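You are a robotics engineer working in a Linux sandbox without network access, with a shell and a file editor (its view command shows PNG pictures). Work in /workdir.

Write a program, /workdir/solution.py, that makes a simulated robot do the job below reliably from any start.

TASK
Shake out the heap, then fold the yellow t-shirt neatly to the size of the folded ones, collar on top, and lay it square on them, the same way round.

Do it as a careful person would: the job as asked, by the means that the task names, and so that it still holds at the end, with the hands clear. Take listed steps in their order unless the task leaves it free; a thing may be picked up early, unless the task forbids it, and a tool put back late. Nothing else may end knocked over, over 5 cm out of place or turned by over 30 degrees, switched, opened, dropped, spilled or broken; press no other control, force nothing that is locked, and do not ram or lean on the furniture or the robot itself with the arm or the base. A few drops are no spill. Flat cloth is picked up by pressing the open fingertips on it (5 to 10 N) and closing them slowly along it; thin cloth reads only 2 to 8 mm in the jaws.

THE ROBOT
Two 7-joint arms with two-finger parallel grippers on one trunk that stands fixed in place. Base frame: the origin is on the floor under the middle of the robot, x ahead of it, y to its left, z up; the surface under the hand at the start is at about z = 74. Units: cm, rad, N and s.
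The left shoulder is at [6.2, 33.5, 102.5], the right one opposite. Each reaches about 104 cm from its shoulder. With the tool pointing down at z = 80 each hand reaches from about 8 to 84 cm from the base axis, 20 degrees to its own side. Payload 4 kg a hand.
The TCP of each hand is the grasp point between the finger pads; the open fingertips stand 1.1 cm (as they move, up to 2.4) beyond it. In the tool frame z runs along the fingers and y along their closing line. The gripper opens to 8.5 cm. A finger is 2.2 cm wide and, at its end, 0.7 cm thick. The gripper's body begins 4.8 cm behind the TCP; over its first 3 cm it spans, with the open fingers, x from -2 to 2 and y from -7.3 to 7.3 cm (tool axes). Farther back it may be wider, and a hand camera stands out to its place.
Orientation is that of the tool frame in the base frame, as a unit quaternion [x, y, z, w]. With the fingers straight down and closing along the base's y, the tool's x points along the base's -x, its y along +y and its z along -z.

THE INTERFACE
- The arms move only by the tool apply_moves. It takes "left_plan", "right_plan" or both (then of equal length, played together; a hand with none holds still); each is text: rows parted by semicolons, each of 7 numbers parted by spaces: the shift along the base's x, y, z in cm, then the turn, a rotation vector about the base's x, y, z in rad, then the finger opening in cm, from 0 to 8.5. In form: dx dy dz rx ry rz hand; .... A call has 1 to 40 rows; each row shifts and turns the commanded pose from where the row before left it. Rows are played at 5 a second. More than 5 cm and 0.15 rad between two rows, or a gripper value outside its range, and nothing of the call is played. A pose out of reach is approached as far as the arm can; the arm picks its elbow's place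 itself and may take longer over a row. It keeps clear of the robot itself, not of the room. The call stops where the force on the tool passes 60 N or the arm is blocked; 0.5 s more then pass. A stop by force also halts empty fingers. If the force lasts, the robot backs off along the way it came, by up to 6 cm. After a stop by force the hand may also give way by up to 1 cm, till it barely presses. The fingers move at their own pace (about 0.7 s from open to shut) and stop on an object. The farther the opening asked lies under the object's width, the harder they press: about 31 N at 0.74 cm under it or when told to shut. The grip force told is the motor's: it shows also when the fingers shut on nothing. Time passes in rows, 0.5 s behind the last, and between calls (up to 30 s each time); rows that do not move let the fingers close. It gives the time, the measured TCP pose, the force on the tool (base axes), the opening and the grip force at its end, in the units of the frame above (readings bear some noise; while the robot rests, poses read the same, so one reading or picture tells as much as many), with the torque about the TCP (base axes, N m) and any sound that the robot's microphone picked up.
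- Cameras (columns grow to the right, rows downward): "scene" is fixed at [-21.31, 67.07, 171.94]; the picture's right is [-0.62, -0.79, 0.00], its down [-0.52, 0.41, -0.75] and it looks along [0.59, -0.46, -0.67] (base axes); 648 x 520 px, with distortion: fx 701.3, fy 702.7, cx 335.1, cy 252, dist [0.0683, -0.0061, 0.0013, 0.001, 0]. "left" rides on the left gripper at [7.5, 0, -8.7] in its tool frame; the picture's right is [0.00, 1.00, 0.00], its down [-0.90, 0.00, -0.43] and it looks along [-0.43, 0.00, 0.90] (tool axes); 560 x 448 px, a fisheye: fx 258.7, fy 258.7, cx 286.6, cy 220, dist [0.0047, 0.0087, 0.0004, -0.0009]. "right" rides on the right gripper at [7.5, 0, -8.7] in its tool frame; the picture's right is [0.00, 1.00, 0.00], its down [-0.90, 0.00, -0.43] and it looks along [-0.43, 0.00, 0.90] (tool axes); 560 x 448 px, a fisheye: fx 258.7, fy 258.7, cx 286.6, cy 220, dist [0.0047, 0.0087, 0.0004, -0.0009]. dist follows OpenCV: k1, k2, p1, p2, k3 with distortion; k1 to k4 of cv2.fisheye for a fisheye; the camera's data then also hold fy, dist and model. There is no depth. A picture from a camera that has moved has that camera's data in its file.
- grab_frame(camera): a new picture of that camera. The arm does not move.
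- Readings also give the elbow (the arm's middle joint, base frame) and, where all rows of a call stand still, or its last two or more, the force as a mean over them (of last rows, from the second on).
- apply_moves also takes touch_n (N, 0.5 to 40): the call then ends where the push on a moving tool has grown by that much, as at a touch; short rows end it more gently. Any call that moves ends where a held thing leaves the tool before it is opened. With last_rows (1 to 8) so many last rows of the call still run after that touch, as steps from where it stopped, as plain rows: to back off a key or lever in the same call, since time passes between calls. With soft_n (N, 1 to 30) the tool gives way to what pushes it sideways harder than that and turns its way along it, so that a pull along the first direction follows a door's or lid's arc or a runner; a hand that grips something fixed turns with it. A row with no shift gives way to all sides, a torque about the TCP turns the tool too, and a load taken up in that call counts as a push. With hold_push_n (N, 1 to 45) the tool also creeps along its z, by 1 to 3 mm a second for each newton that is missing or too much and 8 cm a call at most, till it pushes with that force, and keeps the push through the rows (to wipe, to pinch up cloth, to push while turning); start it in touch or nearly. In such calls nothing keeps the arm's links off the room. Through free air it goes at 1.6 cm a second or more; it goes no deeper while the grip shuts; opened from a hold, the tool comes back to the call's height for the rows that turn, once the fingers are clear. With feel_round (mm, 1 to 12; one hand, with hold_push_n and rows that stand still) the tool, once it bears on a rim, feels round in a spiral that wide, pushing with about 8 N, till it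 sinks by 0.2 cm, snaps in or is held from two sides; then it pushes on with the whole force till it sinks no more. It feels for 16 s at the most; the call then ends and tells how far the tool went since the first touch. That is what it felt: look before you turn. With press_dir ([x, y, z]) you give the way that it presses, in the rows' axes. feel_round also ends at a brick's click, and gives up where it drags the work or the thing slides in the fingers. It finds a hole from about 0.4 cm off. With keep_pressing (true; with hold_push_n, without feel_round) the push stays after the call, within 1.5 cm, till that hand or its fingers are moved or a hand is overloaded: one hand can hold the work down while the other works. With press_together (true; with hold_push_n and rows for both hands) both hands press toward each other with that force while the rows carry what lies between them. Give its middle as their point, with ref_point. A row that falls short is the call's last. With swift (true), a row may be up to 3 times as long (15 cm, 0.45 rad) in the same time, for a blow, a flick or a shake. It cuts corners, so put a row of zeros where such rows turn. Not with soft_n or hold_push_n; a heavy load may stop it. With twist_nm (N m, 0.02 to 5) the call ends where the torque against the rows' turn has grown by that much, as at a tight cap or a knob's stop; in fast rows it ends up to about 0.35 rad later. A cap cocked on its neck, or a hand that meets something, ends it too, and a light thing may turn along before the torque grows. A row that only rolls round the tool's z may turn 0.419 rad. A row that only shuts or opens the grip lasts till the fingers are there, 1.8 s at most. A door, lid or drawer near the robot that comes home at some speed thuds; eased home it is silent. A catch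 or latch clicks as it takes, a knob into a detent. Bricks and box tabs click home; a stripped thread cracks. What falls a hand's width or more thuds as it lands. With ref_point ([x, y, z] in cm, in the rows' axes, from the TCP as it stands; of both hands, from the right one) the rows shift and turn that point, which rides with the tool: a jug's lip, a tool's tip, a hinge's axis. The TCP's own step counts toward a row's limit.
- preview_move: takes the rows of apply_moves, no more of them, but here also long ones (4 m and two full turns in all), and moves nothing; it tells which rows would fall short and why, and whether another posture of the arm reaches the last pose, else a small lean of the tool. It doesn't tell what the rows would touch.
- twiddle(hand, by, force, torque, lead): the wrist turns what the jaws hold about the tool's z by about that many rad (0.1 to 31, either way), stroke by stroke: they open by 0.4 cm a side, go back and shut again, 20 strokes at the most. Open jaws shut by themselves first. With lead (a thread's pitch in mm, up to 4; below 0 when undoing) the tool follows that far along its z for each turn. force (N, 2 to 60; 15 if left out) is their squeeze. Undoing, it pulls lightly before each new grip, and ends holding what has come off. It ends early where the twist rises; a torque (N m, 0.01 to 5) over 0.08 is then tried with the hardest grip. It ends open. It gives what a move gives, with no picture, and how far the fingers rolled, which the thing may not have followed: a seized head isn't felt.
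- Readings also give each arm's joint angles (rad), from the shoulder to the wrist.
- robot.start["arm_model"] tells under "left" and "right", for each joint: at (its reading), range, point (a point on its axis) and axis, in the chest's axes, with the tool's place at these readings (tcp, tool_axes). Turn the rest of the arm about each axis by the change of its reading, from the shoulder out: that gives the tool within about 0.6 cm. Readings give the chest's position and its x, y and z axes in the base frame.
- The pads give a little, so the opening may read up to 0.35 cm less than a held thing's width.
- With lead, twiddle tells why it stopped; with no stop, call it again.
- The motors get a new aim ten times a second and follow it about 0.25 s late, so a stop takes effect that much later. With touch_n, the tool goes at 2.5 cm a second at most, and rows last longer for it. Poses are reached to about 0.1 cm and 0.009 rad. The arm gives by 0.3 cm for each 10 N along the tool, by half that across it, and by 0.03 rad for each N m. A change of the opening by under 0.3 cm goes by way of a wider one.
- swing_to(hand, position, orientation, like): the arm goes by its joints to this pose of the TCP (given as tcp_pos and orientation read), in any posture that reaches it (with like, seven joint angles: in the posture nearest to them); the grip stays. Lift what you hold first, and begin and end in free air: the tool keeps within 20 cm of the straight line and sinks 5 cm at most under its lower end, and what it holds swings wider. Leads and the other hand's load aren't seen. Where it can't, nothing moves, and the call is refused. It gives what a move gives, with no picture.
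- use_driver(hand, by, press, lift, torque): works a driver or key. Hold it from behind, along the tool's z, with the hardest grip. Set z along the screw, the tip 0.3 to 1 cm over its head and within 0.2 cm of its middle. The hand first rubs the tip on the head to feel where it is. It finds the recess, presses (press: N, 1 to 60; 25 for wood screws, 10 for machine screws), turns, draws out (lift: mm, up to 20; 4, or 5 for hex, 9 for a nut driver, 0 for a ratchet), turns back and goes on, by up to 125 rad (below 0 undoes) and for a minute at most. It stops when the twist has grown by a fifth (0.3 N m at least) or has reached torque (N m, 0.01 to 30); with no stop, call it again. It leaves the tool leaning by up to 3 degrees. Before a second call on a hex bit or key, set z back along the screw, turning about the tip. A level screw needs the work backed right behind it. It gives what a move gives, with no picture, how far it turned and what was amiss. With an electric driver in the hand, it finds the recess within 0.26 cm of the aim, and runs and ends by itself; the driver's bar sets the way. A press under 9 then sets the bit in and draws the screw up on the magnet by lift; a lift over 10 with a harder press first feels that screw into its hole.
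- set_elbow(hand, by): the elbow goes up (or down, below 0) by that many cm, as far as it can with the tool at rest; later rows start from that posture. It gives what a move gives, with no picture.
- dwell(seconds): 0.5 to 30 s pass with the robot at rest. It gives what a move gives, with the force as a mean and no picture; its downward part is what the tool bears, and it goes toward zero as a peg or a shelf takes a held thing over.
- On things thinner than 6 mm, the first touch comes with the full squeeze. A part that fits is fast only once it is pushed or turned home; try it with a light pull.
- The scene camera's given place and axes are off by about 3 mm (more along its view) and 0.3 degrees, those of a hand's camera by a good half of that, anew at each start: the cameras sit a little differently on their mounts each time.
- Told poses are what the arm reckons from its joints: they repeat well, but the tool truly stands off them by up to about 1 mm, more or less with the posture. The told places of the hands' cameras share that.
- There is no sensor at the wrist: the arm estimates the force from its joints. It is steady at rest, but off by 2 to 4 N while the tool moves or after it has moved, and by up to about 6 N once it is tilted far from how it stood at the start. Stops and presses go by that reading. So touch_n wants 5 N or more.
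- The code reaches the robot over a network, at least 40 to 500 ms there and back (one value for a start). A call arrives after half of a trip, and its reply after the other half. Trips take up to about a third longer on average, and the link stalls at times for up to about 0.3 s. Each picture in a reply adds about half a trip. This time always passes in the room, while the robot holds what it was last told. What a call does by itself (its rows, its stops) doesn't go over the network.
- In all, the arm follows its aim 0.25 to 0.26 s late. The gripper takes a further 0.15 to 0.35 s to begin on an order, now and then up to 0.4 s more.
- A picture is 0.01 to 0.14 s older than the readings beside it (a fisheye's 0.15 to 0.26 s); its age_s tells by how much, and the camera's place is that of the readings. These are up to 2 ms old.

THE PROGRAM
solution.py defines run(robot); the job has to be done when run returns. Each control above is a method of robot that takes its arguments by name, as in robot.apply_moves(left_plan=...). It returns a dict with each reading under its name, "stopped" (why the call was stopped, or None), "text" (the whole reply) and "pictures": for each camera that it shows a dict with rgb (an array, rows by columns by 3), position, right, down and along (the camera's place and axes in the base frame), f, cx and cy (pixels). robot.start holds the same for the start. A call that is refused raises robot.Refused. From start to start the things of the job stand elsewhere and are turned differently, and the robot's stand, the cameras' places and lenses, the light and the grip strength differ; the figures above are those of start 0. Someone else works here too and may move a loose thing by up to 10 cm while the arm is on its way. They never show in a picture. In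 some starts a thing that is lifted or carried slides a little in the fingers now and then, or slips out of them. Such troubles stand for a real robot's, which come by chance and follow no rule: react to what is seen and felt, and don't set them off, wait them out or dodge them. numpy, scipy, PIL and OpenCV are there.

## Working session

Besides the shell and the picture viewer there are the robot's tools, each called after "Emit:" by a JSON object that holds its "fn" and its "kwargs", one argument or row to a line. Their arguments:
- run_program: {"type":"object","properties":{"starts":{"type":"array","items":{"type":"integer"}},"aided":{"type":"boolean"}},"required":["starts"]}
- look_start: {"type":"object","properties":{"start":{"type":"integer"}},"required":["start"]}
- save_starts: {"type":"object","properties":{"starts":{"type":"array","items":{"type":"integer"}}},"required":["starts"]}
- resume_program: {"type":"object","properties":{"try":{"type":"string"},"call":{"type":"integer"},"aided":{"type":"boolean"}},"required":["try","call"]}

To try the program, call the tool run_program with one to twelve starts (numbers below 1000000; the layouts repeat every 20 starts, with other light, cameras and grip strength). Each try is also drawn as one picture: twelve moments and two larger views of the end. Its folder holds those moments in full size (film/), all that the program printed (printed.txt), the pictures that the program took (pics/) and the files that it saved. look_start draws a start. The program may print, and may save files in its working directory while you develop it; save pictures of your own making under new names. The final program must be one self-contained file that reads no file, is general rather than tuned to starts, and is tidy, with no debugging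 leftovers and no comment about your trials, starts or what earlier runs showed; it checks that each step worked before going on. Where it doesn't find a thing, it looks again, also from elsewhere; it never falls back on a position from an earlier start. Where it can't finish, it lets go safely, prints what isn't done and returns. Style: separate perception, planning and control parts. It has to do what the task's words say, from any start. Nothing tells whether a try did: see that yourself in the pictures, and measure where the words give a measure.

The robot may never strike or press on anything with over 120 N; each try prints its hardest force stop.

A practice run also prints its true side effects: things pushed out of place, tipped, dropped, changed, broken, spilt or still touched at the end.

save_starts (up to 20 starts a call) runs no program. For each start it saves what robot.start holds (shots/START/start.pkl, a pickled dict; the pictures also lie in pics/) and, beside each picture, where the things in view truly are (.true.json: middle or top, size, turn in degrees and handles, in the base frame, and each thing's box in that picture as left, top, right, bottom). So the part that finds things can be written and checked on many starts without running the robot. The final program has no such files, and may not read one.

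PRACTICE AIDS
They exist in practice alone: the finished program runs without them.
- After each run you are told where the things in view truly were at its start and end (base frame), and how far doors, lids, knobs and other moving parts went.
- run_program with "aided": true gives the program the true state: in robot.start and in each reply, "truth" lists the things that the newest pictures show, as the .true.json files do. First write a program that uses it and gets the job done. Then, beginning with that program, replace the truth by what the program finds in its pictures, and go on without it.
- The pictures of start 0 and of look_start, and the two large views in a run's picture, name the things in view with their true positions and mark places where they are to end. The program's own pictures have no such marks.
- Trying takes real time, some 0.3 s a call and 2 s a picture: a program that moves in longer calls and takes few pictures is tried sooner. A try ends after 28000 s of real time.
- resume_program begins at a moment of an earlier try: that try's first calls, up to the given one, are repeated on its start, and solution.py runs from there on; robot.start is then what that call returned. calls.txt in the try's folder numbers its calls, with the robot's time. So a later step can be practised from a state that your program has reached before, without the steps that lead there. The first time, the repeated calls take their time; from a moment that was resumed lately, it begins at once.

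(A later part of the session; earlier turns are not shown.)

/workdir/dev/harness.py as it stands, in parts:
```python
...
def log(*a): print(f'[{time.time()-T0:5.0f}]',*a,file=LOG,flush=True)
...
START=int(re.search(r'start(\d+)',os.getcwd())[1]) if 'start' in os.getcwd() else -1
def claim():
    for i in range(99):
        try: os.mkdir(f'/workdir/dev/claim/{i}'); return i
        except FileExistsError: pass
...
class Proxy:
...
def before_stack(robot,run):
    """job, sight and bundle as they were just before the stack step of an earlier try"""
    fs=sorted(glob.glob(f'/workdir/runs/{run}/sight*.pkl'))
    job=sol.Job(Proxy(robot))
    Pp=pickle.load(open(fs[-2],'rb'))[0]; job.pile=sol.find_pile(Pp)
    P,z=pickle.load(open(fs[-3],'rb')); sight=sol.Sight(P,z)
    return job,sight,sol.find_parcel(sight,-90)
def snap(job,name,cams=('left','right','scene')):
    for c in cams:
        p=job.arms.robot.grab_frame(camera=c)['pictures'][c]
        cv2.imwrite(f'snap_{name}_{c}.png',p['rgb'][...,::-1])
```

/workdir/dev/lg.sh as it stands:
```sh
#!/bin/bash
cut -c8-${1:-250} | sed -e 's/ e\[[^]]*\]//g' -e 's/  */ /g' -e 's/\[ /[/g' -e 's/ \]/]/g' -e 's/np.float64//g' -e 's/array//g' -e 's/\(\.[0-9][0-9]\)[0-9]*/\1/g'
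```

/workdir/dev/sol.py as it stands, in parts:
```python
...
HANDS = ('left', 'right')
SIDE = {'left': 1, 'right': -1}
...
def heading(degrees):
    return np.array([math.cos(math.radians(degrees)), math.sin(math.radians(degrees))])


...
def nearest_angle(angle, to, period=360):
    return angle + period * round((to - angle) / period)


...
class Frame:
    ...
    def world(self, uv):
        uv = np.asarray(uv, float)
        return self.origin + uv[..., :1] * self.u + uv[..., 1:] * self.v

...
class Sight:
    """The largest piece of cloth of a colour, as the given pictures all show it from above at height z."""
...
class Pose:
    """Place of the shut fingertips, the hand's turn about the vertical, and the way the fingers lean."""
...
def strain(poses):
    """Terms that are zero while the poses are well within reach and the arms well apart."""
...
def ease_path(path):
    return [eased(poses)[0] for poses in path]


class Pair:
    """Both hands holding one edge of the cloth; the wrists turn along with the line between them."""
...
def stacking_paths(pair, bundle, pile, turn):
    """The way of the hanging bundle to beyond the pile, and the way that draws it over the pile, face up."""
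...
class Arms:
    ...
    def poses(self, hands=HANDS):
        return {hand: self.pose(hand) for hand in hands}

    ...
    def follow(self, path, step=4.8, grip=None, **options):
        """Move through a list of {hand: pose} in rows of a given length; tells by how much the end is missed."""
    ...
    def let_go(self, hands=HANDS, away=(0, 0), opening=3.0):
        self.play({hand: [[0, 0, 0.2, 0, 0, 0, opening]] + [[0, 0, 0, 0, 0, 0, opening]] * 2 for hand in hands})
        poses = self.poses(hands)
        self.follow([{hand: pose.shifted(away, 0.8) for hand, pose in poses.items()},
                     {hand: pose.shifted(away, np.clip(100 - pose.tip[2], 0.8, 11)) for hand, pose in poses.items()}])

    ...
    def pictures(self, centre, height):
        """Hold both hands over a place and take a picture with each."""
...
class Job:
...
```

View /tmp/a.png

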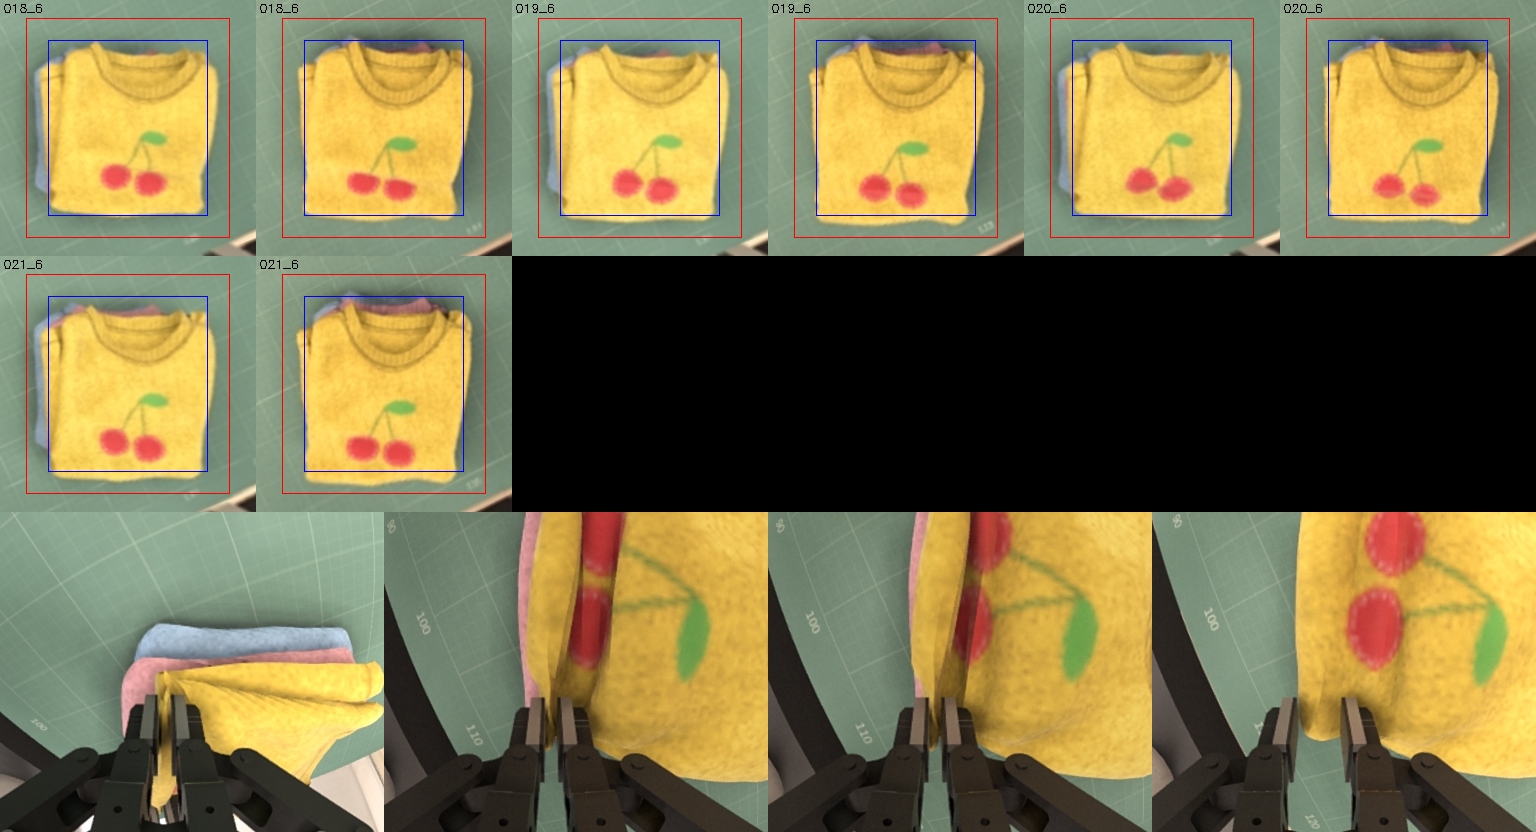

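```bash
cd /workdir; cat > solution.py <<'EOF'
import sys; sys.path.insert(0,'/workdir/dev')
from harness import *
from sol import *
def run(robot):
    job,sight,bundle=before_stack(robot,f'016_start{START}'); a=job.arms; a.grip={'left':0,'right':0}; pile=job.pile
    turn=nearest_angle(pile.frame.angle-bundle.frame.angle-180,90)
    carry,lay=stacking_paths(Pair(a.poses()),bundle,pile,turn)
    snap(job,'0',('right',))
    a.carry(carry[:2],tolerance=3); snap(job,'1',('right',))
    a.carry(carry[2:],tolerance=3); snap(job,'2',('right',))
    for i,p in enumerate(lay[1:]):
        a.carry(lay[:2] if i==0 else [p],tolerance=2.5,step=3); snap(job,str(3+i),('right',))
    a.let_go(away=1.5*pile.frame.v,opening=3.5)
    Sight(a.pictures(pile.frame.origin+[0,4],36),pile.z+1)
EOF

```

```text
(no output)
```

Emit:
{"fn": "resume_program", "kwargs": {
  "try": "016_start6",
  "call": 94
}}

```text
start 6: the program ran to its end; ended at 209 s after 18 calls; force stops 0; side effects: none; picture: runs/022_start6/film.png
truly, at the start (base frame, cm): yellow t-shirt middle [44.8, 12.4, 77.4], its own corners (two of the hem, then the upper outer ends) [[35.2, 9.3, 74.3], [44.4, 8.9, 74.1], [51.7, 5.2, 74.4], [41.4, 21.9, 74.1]], the middle of its top edge [54.3, 16.4, 75.1], 23% lying open; folded pink t-shirt middle [41.5, -28.7, 77.0], turned -116.0 degrees; folded blue t-shirt middle [41.7, -28.5, 75.0], turned -118.0 degrees
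truly, at the end (base frame, cm): yellow t-shirt middle [40.4, -28.2, 79.4], its own corners (two of the hem, then the upper outer ends) [[50.9, -27.2, 78.9], [44.3, -40.8, 78.3], [41.6, -29.1, 78.7], [44.7, -26.2, 79.5]], the middle of its top edge [48.1, -33.9, 78.6], 29% lying open; folded pink t-shirt middle [41.4, -28.7, 77.0], turned -116.0 degrees; folded blue t-shirt middle [41.7, -28.5, 75.0], turned -118.0 degrees
```

Emit:
{"fn": "resume_program", "kwargs": {
  "try": "016_start7",
  "call": 80
}}

```text
start 7: the program ran to its end; ended at 182 s after 18 calls; force stops 0; side effects: none; picture: runs/023_start7/film.png
truly, at the start (base frame, cm): yellow t-shirt middle [44.2, 14.8, 77.1], its own corners (two of the hem, then the upper outer ends) [[50.1, 15.0, 74.2], [49.3, 10.1, 74.1], [45.1, 5.3, 74.1], [41.7, 17.1, 74.1]], the middle of its top edge [45.9, 10.8, 77.6], 20% lying open; folded pink t-shirt middle [43.3, -29.5, 77.0], turned -69.0 degrees; folded blue t-shirt middle [43.6, -28.4, 75.0], turned -72.0 degrees
truly, at the end (base frame, cm): yellow t-shirt middle [42.6, -30.3, 79.4], its own corners (two of the hem, then the upper outer ends) [[49.1, -20.3, 79.0], [51.9, -31.6, 79.0], [44.0, -36.1, 79.0], [43.1, -28.7, 80.0]], the middle of its top edge [52.5, -27.9, 78.3], 29% lying open; folded pink t-shirt middle [43.3, -29.5, 77.0], turned -69.0 degrees; folded blue t-shirt middle [43.6, -28.4, 75.0], turned -72.0 degrees
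```

```bash
cd /workdir; python3 - <<'EOF'
import cv2,numpy as np
rows=[np.hstack([cv2.imread(f'/workdir/runs/{r}/snap_{n}_right.png')[20:340,200:420] for n in range(7)]) for r in ('022_start6','023_start7')]
cv2.imwrite('/tmp/a.png',np.vstack(rows))
EOF
```

```text
(no output)
```

View /tmp/a.png

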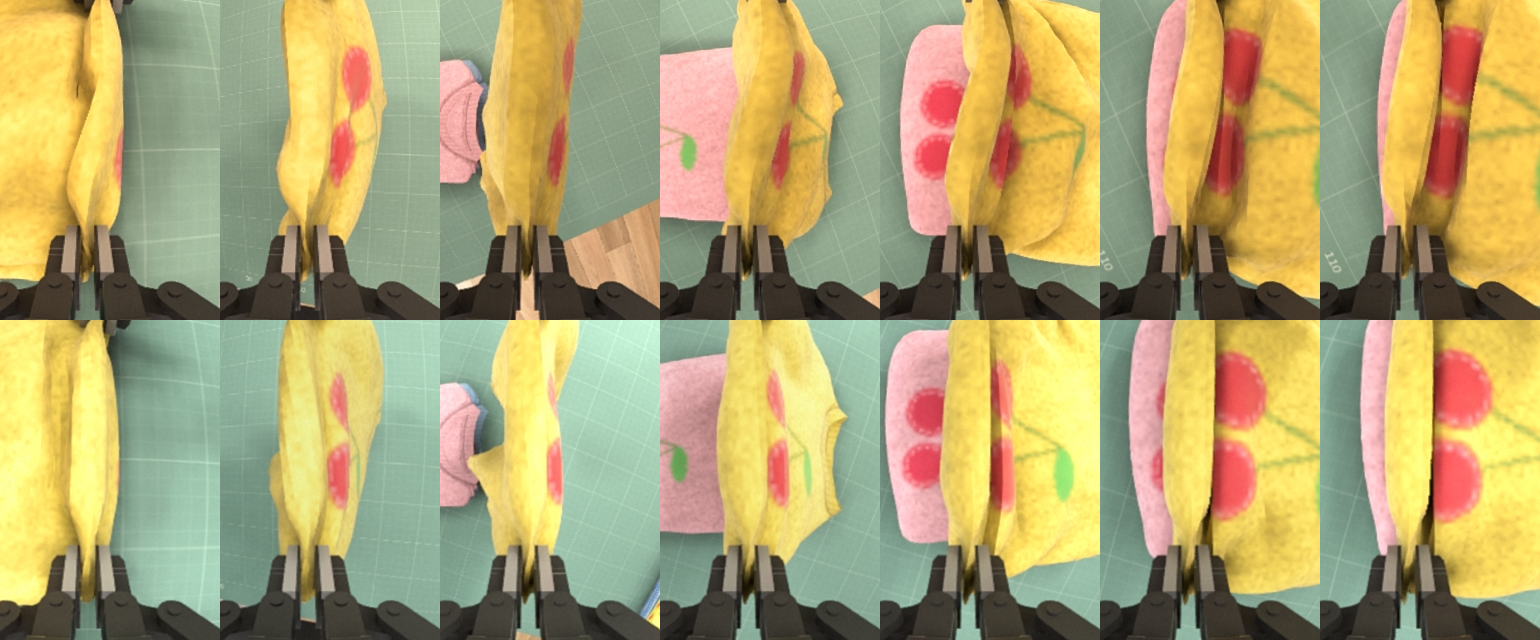

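```bash
cd /workdir; cat > solution.py <<'EOF'
import sys; sys.path.insert(0,'/workdir/dev')
from harness import *
from sol import *
def run(robot):
    v=claim(); log('variant',v)
    job,sight,bundle=before_stack(robot,f'016_start{START}'); a=job.arms; a.grip={'left':0,'right':0}; pile=job.pile
    turn=nearest_angle(pile.frame.angle-bundle.frame.angle-180,90); pair=Pair(a.poses())
    carry,lay=stacking_paths(pair,bundle,pile,turn)
    V=pile.frame.v; half=pile.size[1]/2
    at=lambda v,z,ln=0:{h:replace(p,lean=ln*V) for h,p in pair.at(pile.frame.world([0,v]),pile.z+z,pair.direction+turn).items()}
    lay[2:]=[[at(3,7),at(half-2.8,3.4)],[at(3,7.5),at(half-3.2,4.8)],[at(3,7,-15),at(half-2.8,3.4,-20)],[at(3,7,10),at(half-2.8,3.4,15)]][v%4]
    a.carry(carry,tolerance=3)
    a.carry(lay,tolerance=2.5,step=3)
    snap(job,'a',('right',))
    a.let_go(away=1.5*V,opening=3.5)
    Sight(a.pictures(pile.frame.origin+[0,4],36),pile.z+1)
EOF
rm -rf dev/claim/*
```

```text
(no output)
```

Emit:
{"fn": "resume_program", "kwargs": {
  "try": "016_start6",
  "call": 94
}}

```text
start 6: the program ran to its end; ended at 202 s after 8 calls; force stops 0; side effects: none; picture: runs/024_start6/film.png
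truly, at the start (base frame, cm): yellow t-shirt middle [44.8, 12.4, 77.4], its own corners (two of the hem, then the upper outer ends) [[35.2, 9.3, 74.3], [44.4, 8.9, 74.1], [51.7, 5.2, 74.4], [41.4, 21.9, 74.1]], the middle of its top edge [54.3, 16.4, 75.1], 23% lying open; folded pink t-shirt middle [41.5, -28.7, 77.0], turned -116.0 degrees; folded blue t-shirt middle [41.7, -28.5, 75.0], turned -118.0 degrees
truly, at the end (base frame, cm): yellow t-shirt middle [39.7, -27.9, 79.5], its own corners (two of the hem, then the upper outer ends) [[49.6, -27.5, 78.9], [43.6, -40.4, 78.5], [40.8, -28.6, 78.9], [43.9, -26.0, 79.4]], the middle of its top edge [47.5, -33.6, 78.5], 29% lying open; folded pink t-shirt middle [41.5, -28.7, 77.0], turned -116.0 degrees; folded blue t-shirt middle [41.7, -28.5, 75.0], turned -118.0 degrees
```

Emit:
{"fn": "resume_program", "kwargs": {
  "try": "016_start6",
  "call": 94
}}

```text
start 6: the program ran to its end; ended at 202 s after 8 calls; force stops 0; side effects: none; picture: runs/025_start6/film.png
truly, at the start (base frame, cm): yellow t-shirt middle [44.8, 12.4, 77.4], its own corners (two of the hem, then the upper outer ends) [[35.2, 9.3, 74.3], [44.4, 8.9, 74.1], [51.7, 5.2, 74.4], [41.4, 21.9, 74.1]], the middle of its top edge [54.3, 16.4, 75.1], 23% lying open; folded pink t-shirt middle [41.5, -28.7, 77.0], turned -116.0 degrees; folded blue t-shirt middle [41.7, -28.5, 75.0], turned -118.0 degrees
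truly, at the end (base frame, cm): yellow t-shirt middle [39.6, -27.9, 79.4], its own corners (two of the hem, then the upper outer ends) [[49.6, -27.2, 78.9], [43.8, -40.2, 78.2], [40.4, -29.0, 78.7], [43.7, -25.9, 79.4]], the middle of its top edge [47.8, -33.6, 78.5], 30% lying open; folded pink t-shirt middle [41.5, -28.7, 77.0], turned -116.0 degrees; folded blue t-shirt middle [41.7, -28.5, 75.0], turned -118.0 degrees
```

Emit:
{"fn": "resume_program", "kwargs": {
  "try": "016_start6",
  "call": 94
}}

```text
start 6: the program ran to its end; ended at 201 s after 8 calls; force stops 0; side effects: none; picture: runs/026_start6/film.png
truly, at the start (base frame, cm): yellow t-shirt middle [44.8, 12.4, 77.4], its own corners (two of the hem, then the upper outer ends) [[35.2, 9.3, 74.3], [44.4, 8.9, 74.1], [51.7, 5.2, 74.4], [41.4, 21.9, 74.1]], the middle of its top edge [54.3, 16.4, 75.1], 23% lying open; folded pink t-shirt middle [41.5, -28.7, 77.0], turned -116.0 degrees; folded blue t-shirt middle [41.7, -28.5, 75.0], turned -118.0 degrees
truly, at the end (base frame, cm): yellow t-shirt middle [39.9, -28.1, 79.5], its own corners (two of the hem, then the upper outer ends) [[49.9, -27.6, 78.9], [43.8, -40.5, 78.3], [40.9, -29.3, 78.7], [44.1, -26.1, 79.5]], the middle of its top edge [47.7, -33.9, 78.5], 29% lying open; folded pink t-shirt middle [41.5, -28.7, 77.0], turned -116.0 degrees; folded blue t-shirt middle [41.7, -28.5, 75.0], turned -118.0 degrees
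```

Emit:
{"fn": "resume_program", "kwargs": {
  "try": "016_start6",
  "call": 94
}}

```text
start 6: the program ran to its end; ended at 201 s after 8 calls; force stops 0; side effects: none; picture: runs/027_start6/film.png
truly, at the start (base frame, cm): yellow t-shirt middle [44.8, 12.4, 77.4], its own corners (two of the hem, then the upper outer ends) [[35.2, 9.3, 74.3], [44.4, 8.9, 74.1], [51.7, 5.2, 74.4], [41.4, 21.9, 74.1]], the middle of its top edge [54.3, 16.4, 75.1], 23% lying open; folded pink t-shirt middle [41.5, -28.7, 77.0], turned -116.0 degrees; folded blue t-shirt middle [41.7, -28.5, 75.0], turned -118.0 degrees
truly, at the end (base frame, cm): yellow t-shirt middle [39.6, -27.8, 79.5], its own corners (two of the hem, then the upper outer ends) [[49.3, -27.1, 78.9], [43.6, -40.2, 78.6], [40.6, -28.5, 79.0], [43.7, -25.7, 79.4]], the middle of its top edge [47.5, -33.3, 78.5], 29% lying open; folded pink t-shirt middle [41.5, -28.7, 77.0], turned -116.0 degrees; folded blue t-shirt middle [41.7, -28.5, 75.0], turned -118.0 degrees
```

```bash
cd /workdir; python3 dev/ends.py 024 025 026 027; python3 - <<'EOF'
import cv2,numpy as np
a=cv2.imread('/tmp/a.png')
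for i,r in enumerate(('024','025','026','027')): a[256:512,512+256*i:768+256*i]=cv2.imread(f'/workdir/runs/{r}_start6/snap_a_right.png')[60:316,180:436]
cv2.imwrite('/tmp/a.png',a)
EOF
```

```text
024_start6 c -26.0 lo [-9.6 -9.3] hi [10.2 11. ] ext [19.9 20.3] box [18.7 18.7] [0.1 1.4] 0 top 80.8
025_start6 c -26.0 lo [-9.9 -9.4] hi [10.1 11. ] ext [20.  20.4] box [18.6 18.9] [0.1 1.3] -1 top 80.9
026_start6 c -26.0 lo [-9.6 -9.6] hi [10.3 10.7] ext [19.9 20.3] box [18.6 18.8] [0.1 1.1] -1 top 80.9
027_start6 c -26.0 lo [-9.7 -9. ] hi [10.1 11.3] ext [19.9 20.3] box [18.5 18.7] [0.  1.7] 1 top 80.7
```

View /tmp/a.png

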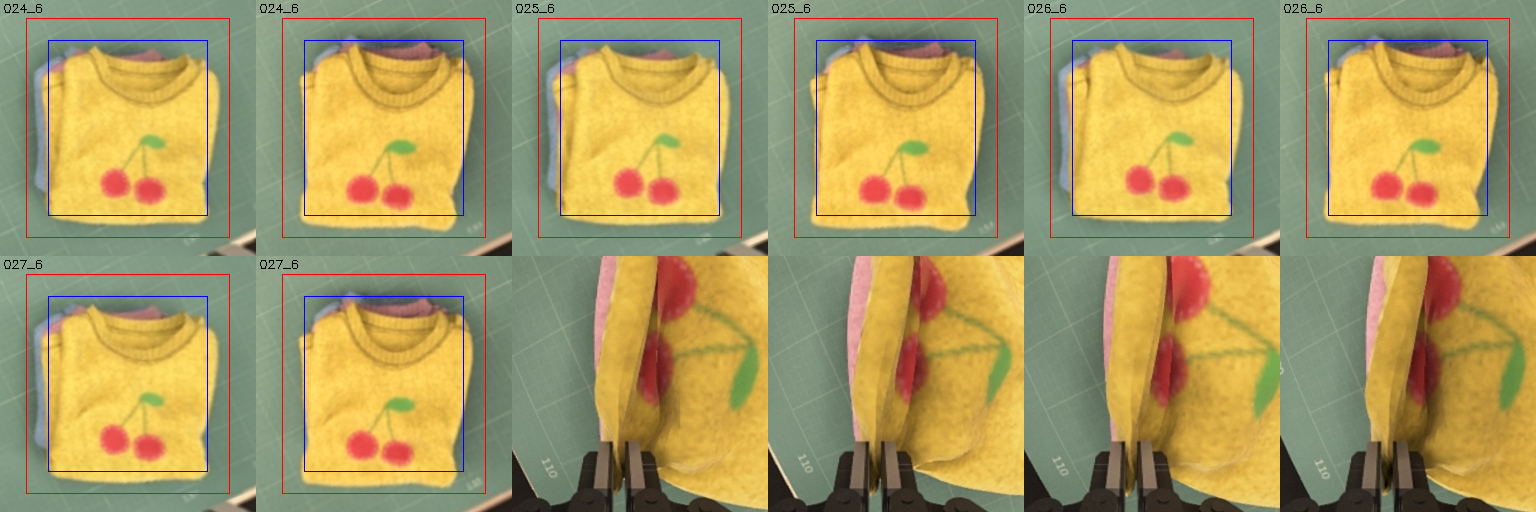

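```bash
cd /workdir; cat dev/mont.py; python3 - <<'EOF'
import sys; sys.path.insert(0,'/workdir/dev')
import cv2,glob,numpy as np
rows=[]
for s in (0,1,3,8,9):
    fs=sorted(glob.glob(f'/workdir/runs/016_start{s}/top*.png'))[1:11]
    r=[cv2.resize(cv2.imread(f)[:,260:],(156,156),interpolation=cv2.INTER_AREA) for f in fs]
    while len(r)<10: r.append(r[0]*0)
    rows.append(np.hstack(r))
cv2.imwrite('/tmp/a.png',np.vstack(rows))
EOF
```

```text
import cv2, numpy as np, glob, sys, re
def key(f): return [int(x) for x in re.findall(r'\d+',f)]
def tile(f,half=0,size=None,crop=0):
    im=cv2.imread(f)
    if half is not None: w=im.shape[1]//2; im=im[:,half*w:(half+1)*w].copy()
    if crop: im=im[crop:-crop,crop:-crop].copy()
    if size: im=cv2.resize(im,(size,size),interpolation=cv2.INTER_AREA if size<im.shape[0] else cv2.INTER_CUBIC)
    cv2.putText(im,re.search(r'start(\d+)',f)[1]+' '+f.split('/')[-1][3:-4],(3,12),0,0.4,(0,0,255),1); return im
def mont(pats,cols=6,out='/tmp/a.png',**kw):
    ims=[tile(f,**kw) for p in pats for f in sorted(glob.glob(p),key=key)]
    while len(ims)%cols: ims.append(ims[0]*0)
    cv2.imwrite(out,np.vstack([np.hstack(ims[i:i+cols]) for i in range(0,len(ims),cols)]))
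def table(run,sel=slice(None),out='/tmp/a.png',only=None,**kw):
    ds=[d for d in sorted(glob.glob(f'/workdir/runs/{run}*'),key=key) if only is None or key(d)[1] in only]
    cols=[[tile(f,**kw) for f in sorted(glob.glob(d+'/top*.png'))[sel]] for d in ds]; cols=[c for c in cols if c]
    n=max(map(len,cols)); z=cols[0][0]*0
    cv2.imwrite(out,np.hstack([np.vstack(c+[z]*(n-len(c))) for c in cols]))
```

View /tmp/a.png

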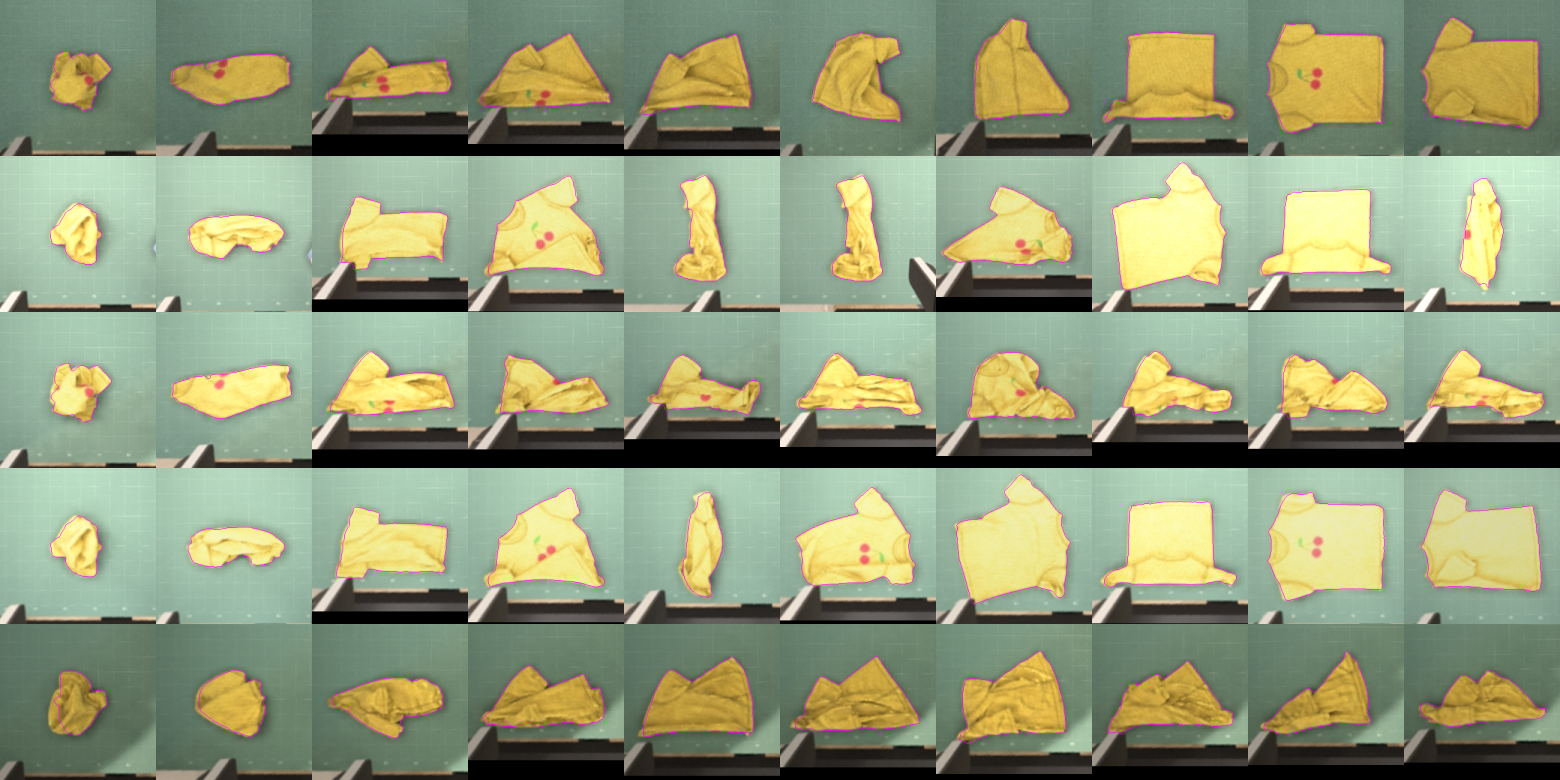

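```bash
cd /workdir; for d in runs/016_start*; do grep -B2 "step lay_by_hem" $d/log.txt | grep -E "see|hem" | bash dev/lg.sh 300 | sed -e 's/>>> see \([0-9]*\).*overlap=(\(....\).*/A\1 ov\2/' -e 's/>>> hem.*angle=\([0-9]*\)) /ang\1 fit/' -e 's/>>> step lay_by_hem/cost/' | paste - - - | sed "s/^/${d##*start} /"; done; grep -n "lay_by_hem" runs/016_start1/log.txt | bash dev/lg.sh 330 | sed 's/ q[-0-9.,]*//g' | cut -c1-260
```

```text
0  A644 ov0.57	 ang18 fit0.79	 cost 0.7
0  A895 ov0.69	 ang0 fit1.0	 cost 0.3
0  A1080 ov0.90	 ang270 fit0.98	 cost 0.4
1  A808 ov0.69	 ang297 fit0.81	 cost 0.0
1  A858 ov0.67	 ang3 fit0.98	 cost 0.4
11  A947 ov0.68	 ang3 fit1.0	 cost 0.3
12  A864 ov0.66	 ang3 fit1.0	 cost 0.4
2  A870 ov0.67	 ang0 fit1.0	 cost 0.3
2  A1047 ov0.86	 ang276 fit0.92	 cost 0.0
4  A945 ov0.70	 ang3 fit0.98	 cost 0.3
5  A864 ov0.67	 ang0 fit1.0	 cost 0.3
5  A1021 ov0.87	 ang279 fit0.92	 cost 0.1
6  A832 ov0.63	 ang3 fit1.0	 cost 0.3
7  A934 ov0.68	 ang3 fit1.0	 cost 0.3
8  A774 ov0.66	 ang285 fit0.89	 cost 0.1
8  A841 ov0.65	 ang3 fit0.97	 cost 0.3
8  A1035 ov0.86	 ang279 fit0.96	 cost 0.1
26] >>> step lay_by_hem 0.0
28] #49 t=99.4 pinch/lay_by_hem l:[57.7 9.8 87.] y-153 ln[0 0] F[0 -1 -1] o3.04 g0 r:[29.8 -0.5 87.] y-153 ln[0 0] F[0 -1 -1] o2.96 g0 
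33] #50 t=100.9 pinch/lay_by_hem l:[57.7 9.7 74.1] y-153 ln[0 0] F[0 -1 4] o3.04 g0 r:[29.7 -0.4 74.3] y-153 ln[0 0] F[0 -2 6] o2.99 g1 
43] #51 t=102.4 pinch/lay_by_hem l:[57.7 9.7 74.1] y-153 ln[0 0] F[1 -1 7] o3.04 g0 r:[29.7 -0.4 74.2] y-153 ln[0 1] F[-1 -2 8] o3.04 g1 
65] #52 t=104.7 pinch/lay_by_hem l:[57.3 10.5 74.1] y-153 ln[1 0] F[0 0 8] o0.24 g24 r:[29.3 0.4 74.4] y-153 ln[0 0] F[-1 -2 8] o0.36 g24 
99] #53 t=108.8 lay_by_hem l:[61.7 33. 117.7] y-173 ln[17 -6] F[0 0 -1] o0.24 g24 r:[32.2 33. 117.5] y-173 ln[3 35] F[1 0 -1] o0.24 g24 
09] #54 t=110.3 shake/lay_by_hem l:[61.7 33.1 117.7] y-173 ln[17 -6] F[0 -1 0] o0.24 g24 r:[32.1 33. 117.6] y-173 ln[3 35] F[0 -1 -2] o0.24 g24 
32] #55 t=113.7 lay_by_hem l:[61.8 34.8 116.4] y-173 ln[15 30] F[1 -1 0] o0.24 g24 r:[32.1 35. 116.2] y-173 ln[16 29] F[0 -1 -2] o0.24 g24 
182] >>> step lay_by_hem 0.4
185] #109 t=229.0 pinch/lay_by_hem l:[51.7 29.4 87.] y-87 ln[0 0] F[1 -2 0] o3.04 g0 r:[53.2 4.7 86.9] y-87 ln[0 0] F[0 -1 -2] o2.99 g0 
187] #110 t=230.6 pinch/lay_by_hem l:[51.7 29.4 74.1] y-87 ln[0 0] F[1 0 3] o3.04 g0 r:[53.1 4.9 74.1] y-87 ln[0 0] F[0 0 0] o2.99 g0 
194] #111 t=232.1 pinch/lay_by_hem l:[51.7 29.4 74.1] y-87 ln[0 0] F[1 0 7] o3.08 g1 r:[53.2 4.8 74.1] y-87 ln[0 0] F[-1 -2 7] o3.04 g1 
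202] #112 t=233.6 pinch/lay_by_hem l:[50.9 29.2 74.1] y-87 ln[0 0] F[2 -2 6] o0.44 g8 r:[52.3 4.9 74.2] y-87 ln[0 0] F[-3 -2 8] o0.53 g8 
218] #113 t=235.8 tighten/pinch/lay_by_hem l:[50.9 29.2 74.2] y-87 ln[0 0] F[1 -2 1] o0.36 g24 r:[52.3 4.9 74.2] y-87 ln[0 0] F[-1 -1 2] o0.36 g24 
244] #114 t=240.6 lay_by_hem l:[59.2 33.1 117.7] y-180 ln[10 -7] F[-1 1 0] o0.36 g24 r:[34.8 32.9 117.4] y-180 ln[6 35] F[0 1 -1] o0.32 g24 
252] #115 t=242.1 shake/lay_by_hem l:[59.1 33.1 117.7] y-180 ln[10 -7] F[2 0 0] o0.36 g24 r:[34.8 32.9 117.5] y-180 ln[6 35] F[0 -1 -2] o0.32 g23 
270] #116 t=244.2 lay_by_hem l:[59.2 27.6 102.6] y-180 ln[3 -8] F[-1 -2 0] o0.36 g24 r:[34.8 27.6 102.8] y-181 ln[3 23] F[0 -1 0] o0.32 g24 STOP stopped in row 7 (right hand): the force on the tool passed its limit at 60 N (the readings are from af
```

```bash
cd /workdir; grep -l "STOP" runs/*/log.txt | wc -l; grep -h "STOP" runs/*/log.txt | sed 's/.*STOP//' | sed 's/[0-9.]\+/N/g' | cut -c1-150| sort | uniq -c | sort -rn; grep "passed its limit" runs/*/log.txt | cut -c1-420; grep "#11[56] " runs/016_start1/log.txt | cut -c1-900; cat runs/016_start1/printed.txt
```

```text
31
     48  stopped in row N (right hand): the force on the tool changed by as much as was asked; the commanded pose now lies on the row's line, as far along as 
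     35  stopped in row N (left hand): the force on the tool changed by as much as was asked; the commanded pose now lies on the row's line, as far along as t
      2  stopped in row N (right hand): the held thing left the tool; the commanded pose is now the measured one
      2  stopped in row N (left hand): the held thing left the tool; the commanded pose is now the measured one
      1  stopped in row N (right hand): the force on the tool passed its limit at N N (the readings are from after the stop); the commanded pose is now the me
      1  stopped in row N (left hand): the arm was blocked (arm near the other arm); the commanded pose is now the measured one
runs/005_start2/log.txt:[  437] t=78.4 above n=4 l:[45.6, 15.3, 96.4] F[-0.7, 1.6, 1.2] o3.04 g0.1 r:[48.5, 5.0, 94.3] F[-0.6, -1.6, -0.4] o4.03 g0.0 stopped in row 3 (right hand): the force on the tool passed its limit at 61 N (the readings are from after the stop) (hand on the other arm); the commanded pose is now the measured one
runs/005_start2/log.txt:[  438] t=80.0 down n=8 l:[46.0, 11.7, 88.9] F[-0.9, 1.5, -0.6] o3.04 g0.1 r:[48.3, 0.8, 85.9] F[1.5, -1.2, -2.2] o3.04 g0.1 stopped in row 5 (right hand): the force on the tool passed its limit at 66 N (the readings are from after the stop) (hand on the other arm); the commanded pose is now the measured one
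runs/005_start2/log.txt:[  443] t=84.5 arc n=13 l:[46.9, 17.9, 90.9] F[0.5, 1.0, 0.5] o0.0 g31.3 r:[46.6, 7.7, 88.9] F[0.3, 0.1, -2.1] o0.0 g0.4 stopped in row 5 (right hand): the force on the tool passed its limit at 60 N (the readings are from after the stop) (hand on the other arm); the commanded pose is now the measured one
runs/016_start1/log.txt:[ 1270] #116 t=244.2 lay_by_hem l:[ 59.2  27.6 102.6] y-180 ln[ 3 -8] F[-1 -2  0] o0.36 g24 e[ 26  31 139] q0.1,0.5,0.2,0.1 r:[ 34.8  27.6 102.8] y-181 ln[ 3 23] F[ 0 -1  0] o0.32 g24 e[ 25 -16 136] q0.7,0.7,-0.6,-1.3 STOP stopped in row 7 (right hand): the force on the tool passed its limit at 60 N (the readings are from after the stop); the commanded pose is now the measured one
[ 1252] #115 t=242.1 shake/lay_by_hem l:[ 59.1  33.1 117.7] y-180 ln[10 -7] F[2 0 0] o0.36 g24 e[ 24  33 141] q0.0,0.4,0.2,0.1 r:[ 34.8  32.9 117.5] y-180 ln[ 6 35] F[ 0 -1 -2] o0.32 g23 e[ 23 -16 137] q0.8,0.6,-0.6,-1.3 
[ 1270] #116 t=244.2 lay_by_hem l:[ 59.2  27.6 102.6] y-180 ln[ 3 -8] F[-1 -2  0] o0.36 g24 e[ 26  31 139] q0.1,0.5,0.2,0.1 r:[ 34.8  27.6 102.8] y-181 ln[ 3 23] F[ 0 -1  0] o0.32 g24 e[ 25 -16 136] q0.7,0.7,-0.6,-1.3 STOP stopped in row 7 (right hand): the force on the tool passed its limit at 60 N (the readings are from after the stop); the commanded pose is now the measured one
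The shirt is not folded on the pile: the shirt would not lie flat.
```

```bash
cd /workdir; cat > solution.py <<'EOF'
import sys; sys.path.insert(0,'/workdir/dev')
from harness import *
from sol import *
def run(robot):
    job=sol.Job(Proxy(robot)); a=job.arms; a.grip={'left':0,'right':0}
    pair=Pair(a.poses())
    path=[pair.at([47,-1+y],z,0) for y,z in ((39, 114), (26, 100), (13, 86), (5, 78.5), (0, 75))]
    log(a.follow(ease_path(path)))
    snap(job,'a')
EOF
cat > /tmp/e.py <<'EOF'
import sys,time; sys.path.insert(0,'/workdir/dev')
from sol import *
import sol
np.set_printoptions(precision=0,suppress=True)
def eased2(poses, level=False):
    ways = {hand: heading(pose.yaw)[None] if level else np.eye(2) for hand, pose in poses.items()}
    def leant(amounts):
        return {hand: replace(pose, lean=pose.lean + amount @ ways[hand])
                for (hand, pose), amount in zip(poses.items(), np.split(amounts, len(poses)))}
    if not strain(poses).any():
        return poses, 0.0
    amounts=np.zeros(sum(map(len, ways.values())))
    for w in (0,1):
        def f(amounts):
            s=strain(leant(amounts)); 
            if len(poses)==2: s[-1]*=w
            return np.r_[s,amounts/18]
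        fit = least_squares(f, amounts, x_scale=10.0, ftol=1e-3, max_nfev=25); amounts=fit.x
    return leant(fit.x), float(np.linalg.norm(fit.fun))
for span in (24,27,30):
  for yaw in (-173,-190):
    for y,z in ((33,118),(38,114),(42,114),(44,114),(25,100),(30,100)):
        P={h:Pose([47+SIDE[h]*span/2,y,z],yaw) for h in HANDS}
        o=[]
        for f in (eased,eased2):
            t=time.time(); r,c=f(P); o+=[r['left'].lean,r['right'].lean,round(c,1),strain(r).max().round(1),round(time.time()-t,2),'|']
        print(span,yaw,y,z,*o)
EOF
python3 /tmp/e.py
```

```text
24 -173 33 118 [10. -7.] [ 8. 35.] 2.1 0.2 0.04 | [10. -7.] [ 8. 35.] 2.1 0.2 0.02 |
24 -173 38 114 [ 9. -3.] [ 7. 38.] 2.2 0.2 0.02 | [ 9. -3.] [ 7. 38.] 2.2 0.2 0.02 |
24 -173 42 114 [ 8. 96.] [48. 22.] 8.9 4.5 0.02 | [11. -1.] [ 8. 43.] 2.5 0.2 0.02 |
24 -173 44 114 [ 4. 96.] [49. 25.] 8.7 4.1 0.02 | [12. -1.] [ 9. 46.] 2.7 0.2 0.02 |
24 -173 25 100 [  2. -10.] [ 1. 19.] 1.2 0.1 0.02 | [  2. -10.] [ 1. 19.] 1.2 0.1 0.02 |
24 -173 30 100 [  3. -11.] [-1. 22.] 1.4 0.1 0.01 | [  3. -10.] [-0. 22.] 1.4 0.1 0.02 |
24 -190 33 118 [ 9. -6.] [ 7. 35.] 2.1 0.2 0.01 | [10. -7.] [ 8. 35.] 2.1 0.2 0.02 |
24 -190 38 114 [ 9. -3.] [ 7. 38.] 2.2 0.2 0.02 | [ 9. -3.] [ 7. 38.] 2.2 0.2 0.03 |
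24 -190 42 114 [11. 98.] [51. 20.] 9.2 4.5 0.02 | [11. -1.] [ 8. 43.] 2.5 0.2 0.02 |
24 -190 44 114 [ 4. 97.] [52. 24.] 8.9 4.0 0.03 | [12. -1.] [ 9. 46.] 2.7 0.2 0.03 |
24 -190 25 100 [  2. -10.] [ 1. 19.] 1.2 0.1 0.02 | [  2. -10.] [ 1. 19.] 1.2 0.1 0.03 |
24 -190 30 100 [  3. -11.] [-1. 22.] 1.4 0.1 0.01 | [  3. -10.] [-0. 22.] 1.4 0.1 0.02 |
27 -173 33 118 [14. -7.] [ 6. 35.] 2.1 0.2 0.02 | [14. -7.] [ 6. 35.] 2.1 0.1 0.02 |
27 -173 38 114 [19. 98.] [41. 17.] 9.7 5.8 0.02 | [13. -3.] [ 4. 38.] 2.2 0.2 0.02 |
27 -173 42 114 [ 9. 96.] [44. 24.] 8.8 4.7 0.02 | [15. -1.] [ 5. 43.] 2.6 0.2 0.02 |
27 -173 44 114 [ 4. 94.] [48. 26.] 8.4 4.2 0.02 | [16.  0.] [ 6. 46.] 2.7 0.2 0.02 |
27 -173 25 100 [ -0. -10.] [ 4. 19.] 1.2 0.1 0.01 | [ -0. -10.] [ 4. 19.] 1.2 0.2 0.02 |
27 -173 30 100 [  2. -11.] [ 1. 23.] 1.4 0.2 0.01 | [  2. -11.] [ 1. 23.] 1.4 0.2 0.02 |
27 -190 33 118 [14. -7.] [ 6. 35.] 2.1 0.2 0.02 | [14. -7.] [ 6. 35.] 2.1 0.1 0.02 |
27 -190 38 114 [13. -2.] [ 4. 38.] 2.2 0.2 0.02 | [13. -3.] [ 5. 38.] 2.2 0.2 0.02 |
27 -190 42 114 [ 7. 97.] [49. 21.] 9.0 4.5 0.02 | [15. -1.] [ 5. 43.] 2.6 0.2 0.02 |
27 -190 44 114 [ 3. 96.] [50. 25.] 8.7 3.9 0.02 | [16.  0.] [ 6. 45.] 2.7 0.2 0.03 |
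27 -190 25 100 [ -0. -10.] [ 4. 19.] 1.2 0.1 0.02 | [ -0. -10.] [ 4. 19.] 1.2 0.2 0.02 |
27 -190 30 100 [  2. -11.] [ 1. 23.] 1.4 0.2 0.01 | [  2. -11.] [ 1. 23.] 1.4 0.2 0.02 |
30 -173 33 118 [18. -7.] [ 4. 35.] 2.2 0.2 0.02 | [18. -7.] [ 3. 35.] 2.2 0.2 0.03 |
30 -173 38 114 [14. 97.] [37. 19.] 9.7 6.2 0.02 | [17. -3.] [ 2. 37.] 2.3 0.2 0.03 |
30 -173 42 114 [ 6. 94.] [41. 25.] 8.7 4.8 0.02 | [18. -0.] [ 2. 43.] 2.6 0.2 0.02 |
30 -173 44 114 [ 1. 92.] [46. 27.] 8.2 4.1 0.02 | [19.  0.] [ 3. 46.] 2.8 0.2 0.02 |
30 -173 25 100 [ 2. -9.] [ 1. 19.] 1.2 0.1 0.01 | [ 2. -9.] [ 1. 19.] 1.2 0.1 0.02 |
30 -173 30 100 [  4. -10.] [-2. 23.] 1.4 0.1 0.02 | [  4. -10.] [-2. 23.] 1.4 0.1 0.02 |
30 -190 33 118 [17. -7.] [ 3. 35.] 2.2 0.2 0.02 | [18. -7.] [ 3. 35.] 2.2 0.2 0.03 |
30 -190 38 114 [12. 99.] [39. 18.] 10.0 6.1 0.02 | [17. -3.] [ 3. 37.] 2.3 0.2 0.02 |
30 -190 42 114 [ 6. 96.] [46. 23.] 8.9 4.7 0.02 | [18. -0.] [ 2. 43.] 2.6 0.2 0.02 |
30 -190 44 114 [ 1. 94.] [48. 26.] 8.4 3.9 0.02 | [19.  1.] [ 2. 46.] 2.8 0.2 0.02 |
30 -190 25 100 [ 2. -9.] [ 1. 19.] 1.2 0.1 0.02 | [ 2. -9.] [ 1. 19.] 1.2 0.1 0.03 |
30 -190 30 100 [  4. -10.] [-2. 23.] 1.4 0.1 0.02 | [  4. -10.] [-2. 23.] 1.4 0.1 0.02 |
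```

Emit:
{"fn": "resume_program", "kwargs": {
  "try": "016_start1",
  "call": 115
}}

```text
start 1: the program ran to its end; ended at 247 s after 4 calls; force stops 0; side effects: tee is still touched; picture: runs/028_start1/film.png
truly, at the start (base frame, cm): yellow t-shirt middle [45.8, 12.2, 77.1], its own corners (two of the hem, then the upper outer ends) [[39.9, 12.0, 74.2], [40.7, 16.9, 74.1], [44.8, 21.8, 74.1], [48.3, 9.9, 74.1]], the middle of its top edge [44.0, 16.3, 77.6], 20% lying open; folded pink t-shirt middle [42.8, -23.5, 77.0], turned -115.0 degrees; folded blue t-shirt middle [43.0, -23.3, 75.0], turned -118.0 degrees
truly, at the end (base frame, cm): yellow t-shirt middle [48.0, 16.5, 74.6], its own corners (two of the hem, then the upper outer ends) [[33.0, -1.1, 75.1], [60.2, -1.1, 75.7], [63.0, 24.5, 74.1], [32.0, 23.8, 74.1]], the middle of its top edge [48.0, 34.0, 74.2], 86% lying open; folded pink t-shirt middle [42.8, -23.5, 77.0], turned -115.0 degrees; folded blue t-shirt middle [43.0, -23.3, 75.0], turned -118.0 degrees
```

```bash
cd /workdir; grep -B5 -A1 "setback the cloth" runs/016_start5/log.txt | bash dev/lg.sh 330 | sed 's/ q[-0-9.,]*//g' | cut -c1-260; grep -h "pinch/turn_over" runs/016_*/log.txt | grep -v "g[01] .*g[01] " | sed 's/.*l:.* o\([0-9.]*\) g\([0-9]*\) .* o\([0-9.]*\) g\([0-9]*\).*/\1 \2 \3 \4/' | tr '\n' ';'; echo; grep -h "left the tool" runs/*/log.txt | cut -c1-330; grep -l "left the tool" runs/*/log.txt
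```

```text
 >>> step turn_over 0.0
 #63 t=121.0 pinch/turn_over l:[57.9 31.7 86.9] y-211 ln[0 0] F[1 1 0] o3.03 g0 r:[60.7 -0.5 86.9] y-91 ln[0 0] F[1 1 -2] o2.96 g0 
 #64 t=122.5 pinch/turn_over l:[57.9 31.6 74.1] y-211 ln[0 0] F[2 1 2] o3.03 g0 r:[60.8 -0.4 74.1] y-91 ln[0 0] F[1 2 -2] o2.96 g0 
 #65 t=123.9 pinch/turn_over l:[57.9 31.6 74.1] y-211 ln[0 0] F[0 1 8] o3.03 g1 r:[60.9 -0.4 74.] y-91 ln[0 0] F[-1 1 7] o2.99 g1 
 #66 t=125.3 pinch/turn_over l:[57.6 30.9 74.1] y-211 ln[0 0] F[1 2 5] o0.03 g38 r:[60.2 -0.3 74.1] y-91 ln[0 0] F[3 1 7] o0.24 g38 
 >>> setback the cloth is not in the fingers
 #67 t=127.0 let_go/recover l:[57.4 30.8 74.] y-211 ln[0 0] F[1 1 -1] o5.03 g0 
0.19 31 0.19 31;3.01 0 3.07 2;0.24 38 0.19 38;0.03 38 0.24 38;2.99 1 3.09 2;0.2 38 0.31 14;[  745] #78 t=145.1 tighten/pinch/turn_over r:[58.5 -1.1 74.1] y-93 ln[0 0] F[-1  0 -1] o0.24 g38 e[ 43 -25 121] q0.2,1.1,-0.7,0.5 ;0.21 44 0.21 44;
[  358] t=45.5  n=22 l:[35.2, 30.3, 116.6] F[0.4, 0.8, -0.5] o0.16 g24.8 r:[54.0, 15.8, 116.2] F[-1.9, -1.2, -1.9] o0.0 g10.2 stopped in row 19 (right hand): the held thing left the tool; the commanded pose is now the measured one
[  282] #22 t=52.9 hang_by_two/spread l:[ 46.3  37.9 118.7] y-225 ln[4 0] F[ 0  1 -1] o0.0 g19 e[ 14  39 143] r:[ 49.7  -4.1 118.7] y-189 ln[10  8] F[ 0  1 -1] o0.56 g3 e[ 16 -20 141] STOP stopped in row 7 (left hand): the held thing left the tool; the commanded pose is now the measured one
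[  575] #54 t=115.5  l:[53.3 31.2 79. ] y-179 ln[-2 -3] F[-1 -2  3] o0.0 g30 e[ 34  49 130] r:[40.1 29.8 76.5] y-178 ln[27  3] F[ 2  0 -5] o0.2 g42 e[ 16   3 122] STOP stopped in row 3 (left hand): the held thing left the tool; the commanded pose is now the measured one
[  575] SETBACK the arms stopped 74 cm short: stopped in row 3 (left hand): the held thing left the tool; the commanded pose is now the measured one
[  335] #37 t=72.2 pinch/hang_by_two l:[27.3 37.2 74.6] y-113 ln[ -8 -21] F[1 2 1] o0.32 g4 e[ 33  37 135] q-0.1,0.7,0.6,0.3 r:[53.2  7.  74.2] y-126 ln[0 0] F[ 0 -1  4] o0.24 g26 e[ 31  -8 125] q0.8,1.0,0.2,0.4 STOP stopped in row 4 (right hand): the held thing left the tool; the commanded pose is now the measured one
[ 1173] #108 t=213.8 pinch/hang_by_two l:[26.8 35.7 74.5] y-140 ln[-14 -12] F[-1  0  3] o0.35 g22 e[ 30  38 137] q-0.2,0.6,0.2,0.1 r:[46.3 11.6 74.2] y-99 ln[0 0] F[1 0 2] o0.32 g7 e[ 32  -9 126] q0.8,1.0,-0.2,0.5 STOP stopped in row 4 (right hand): the held thing left the tool; the commanded pose is now the measured one
runs/005_start17/log.txt
runs/006_start4/log.txt
runs/007_start79/log.txt
runs/016_start12/log.txt
runs/016_start9/log.txt
```

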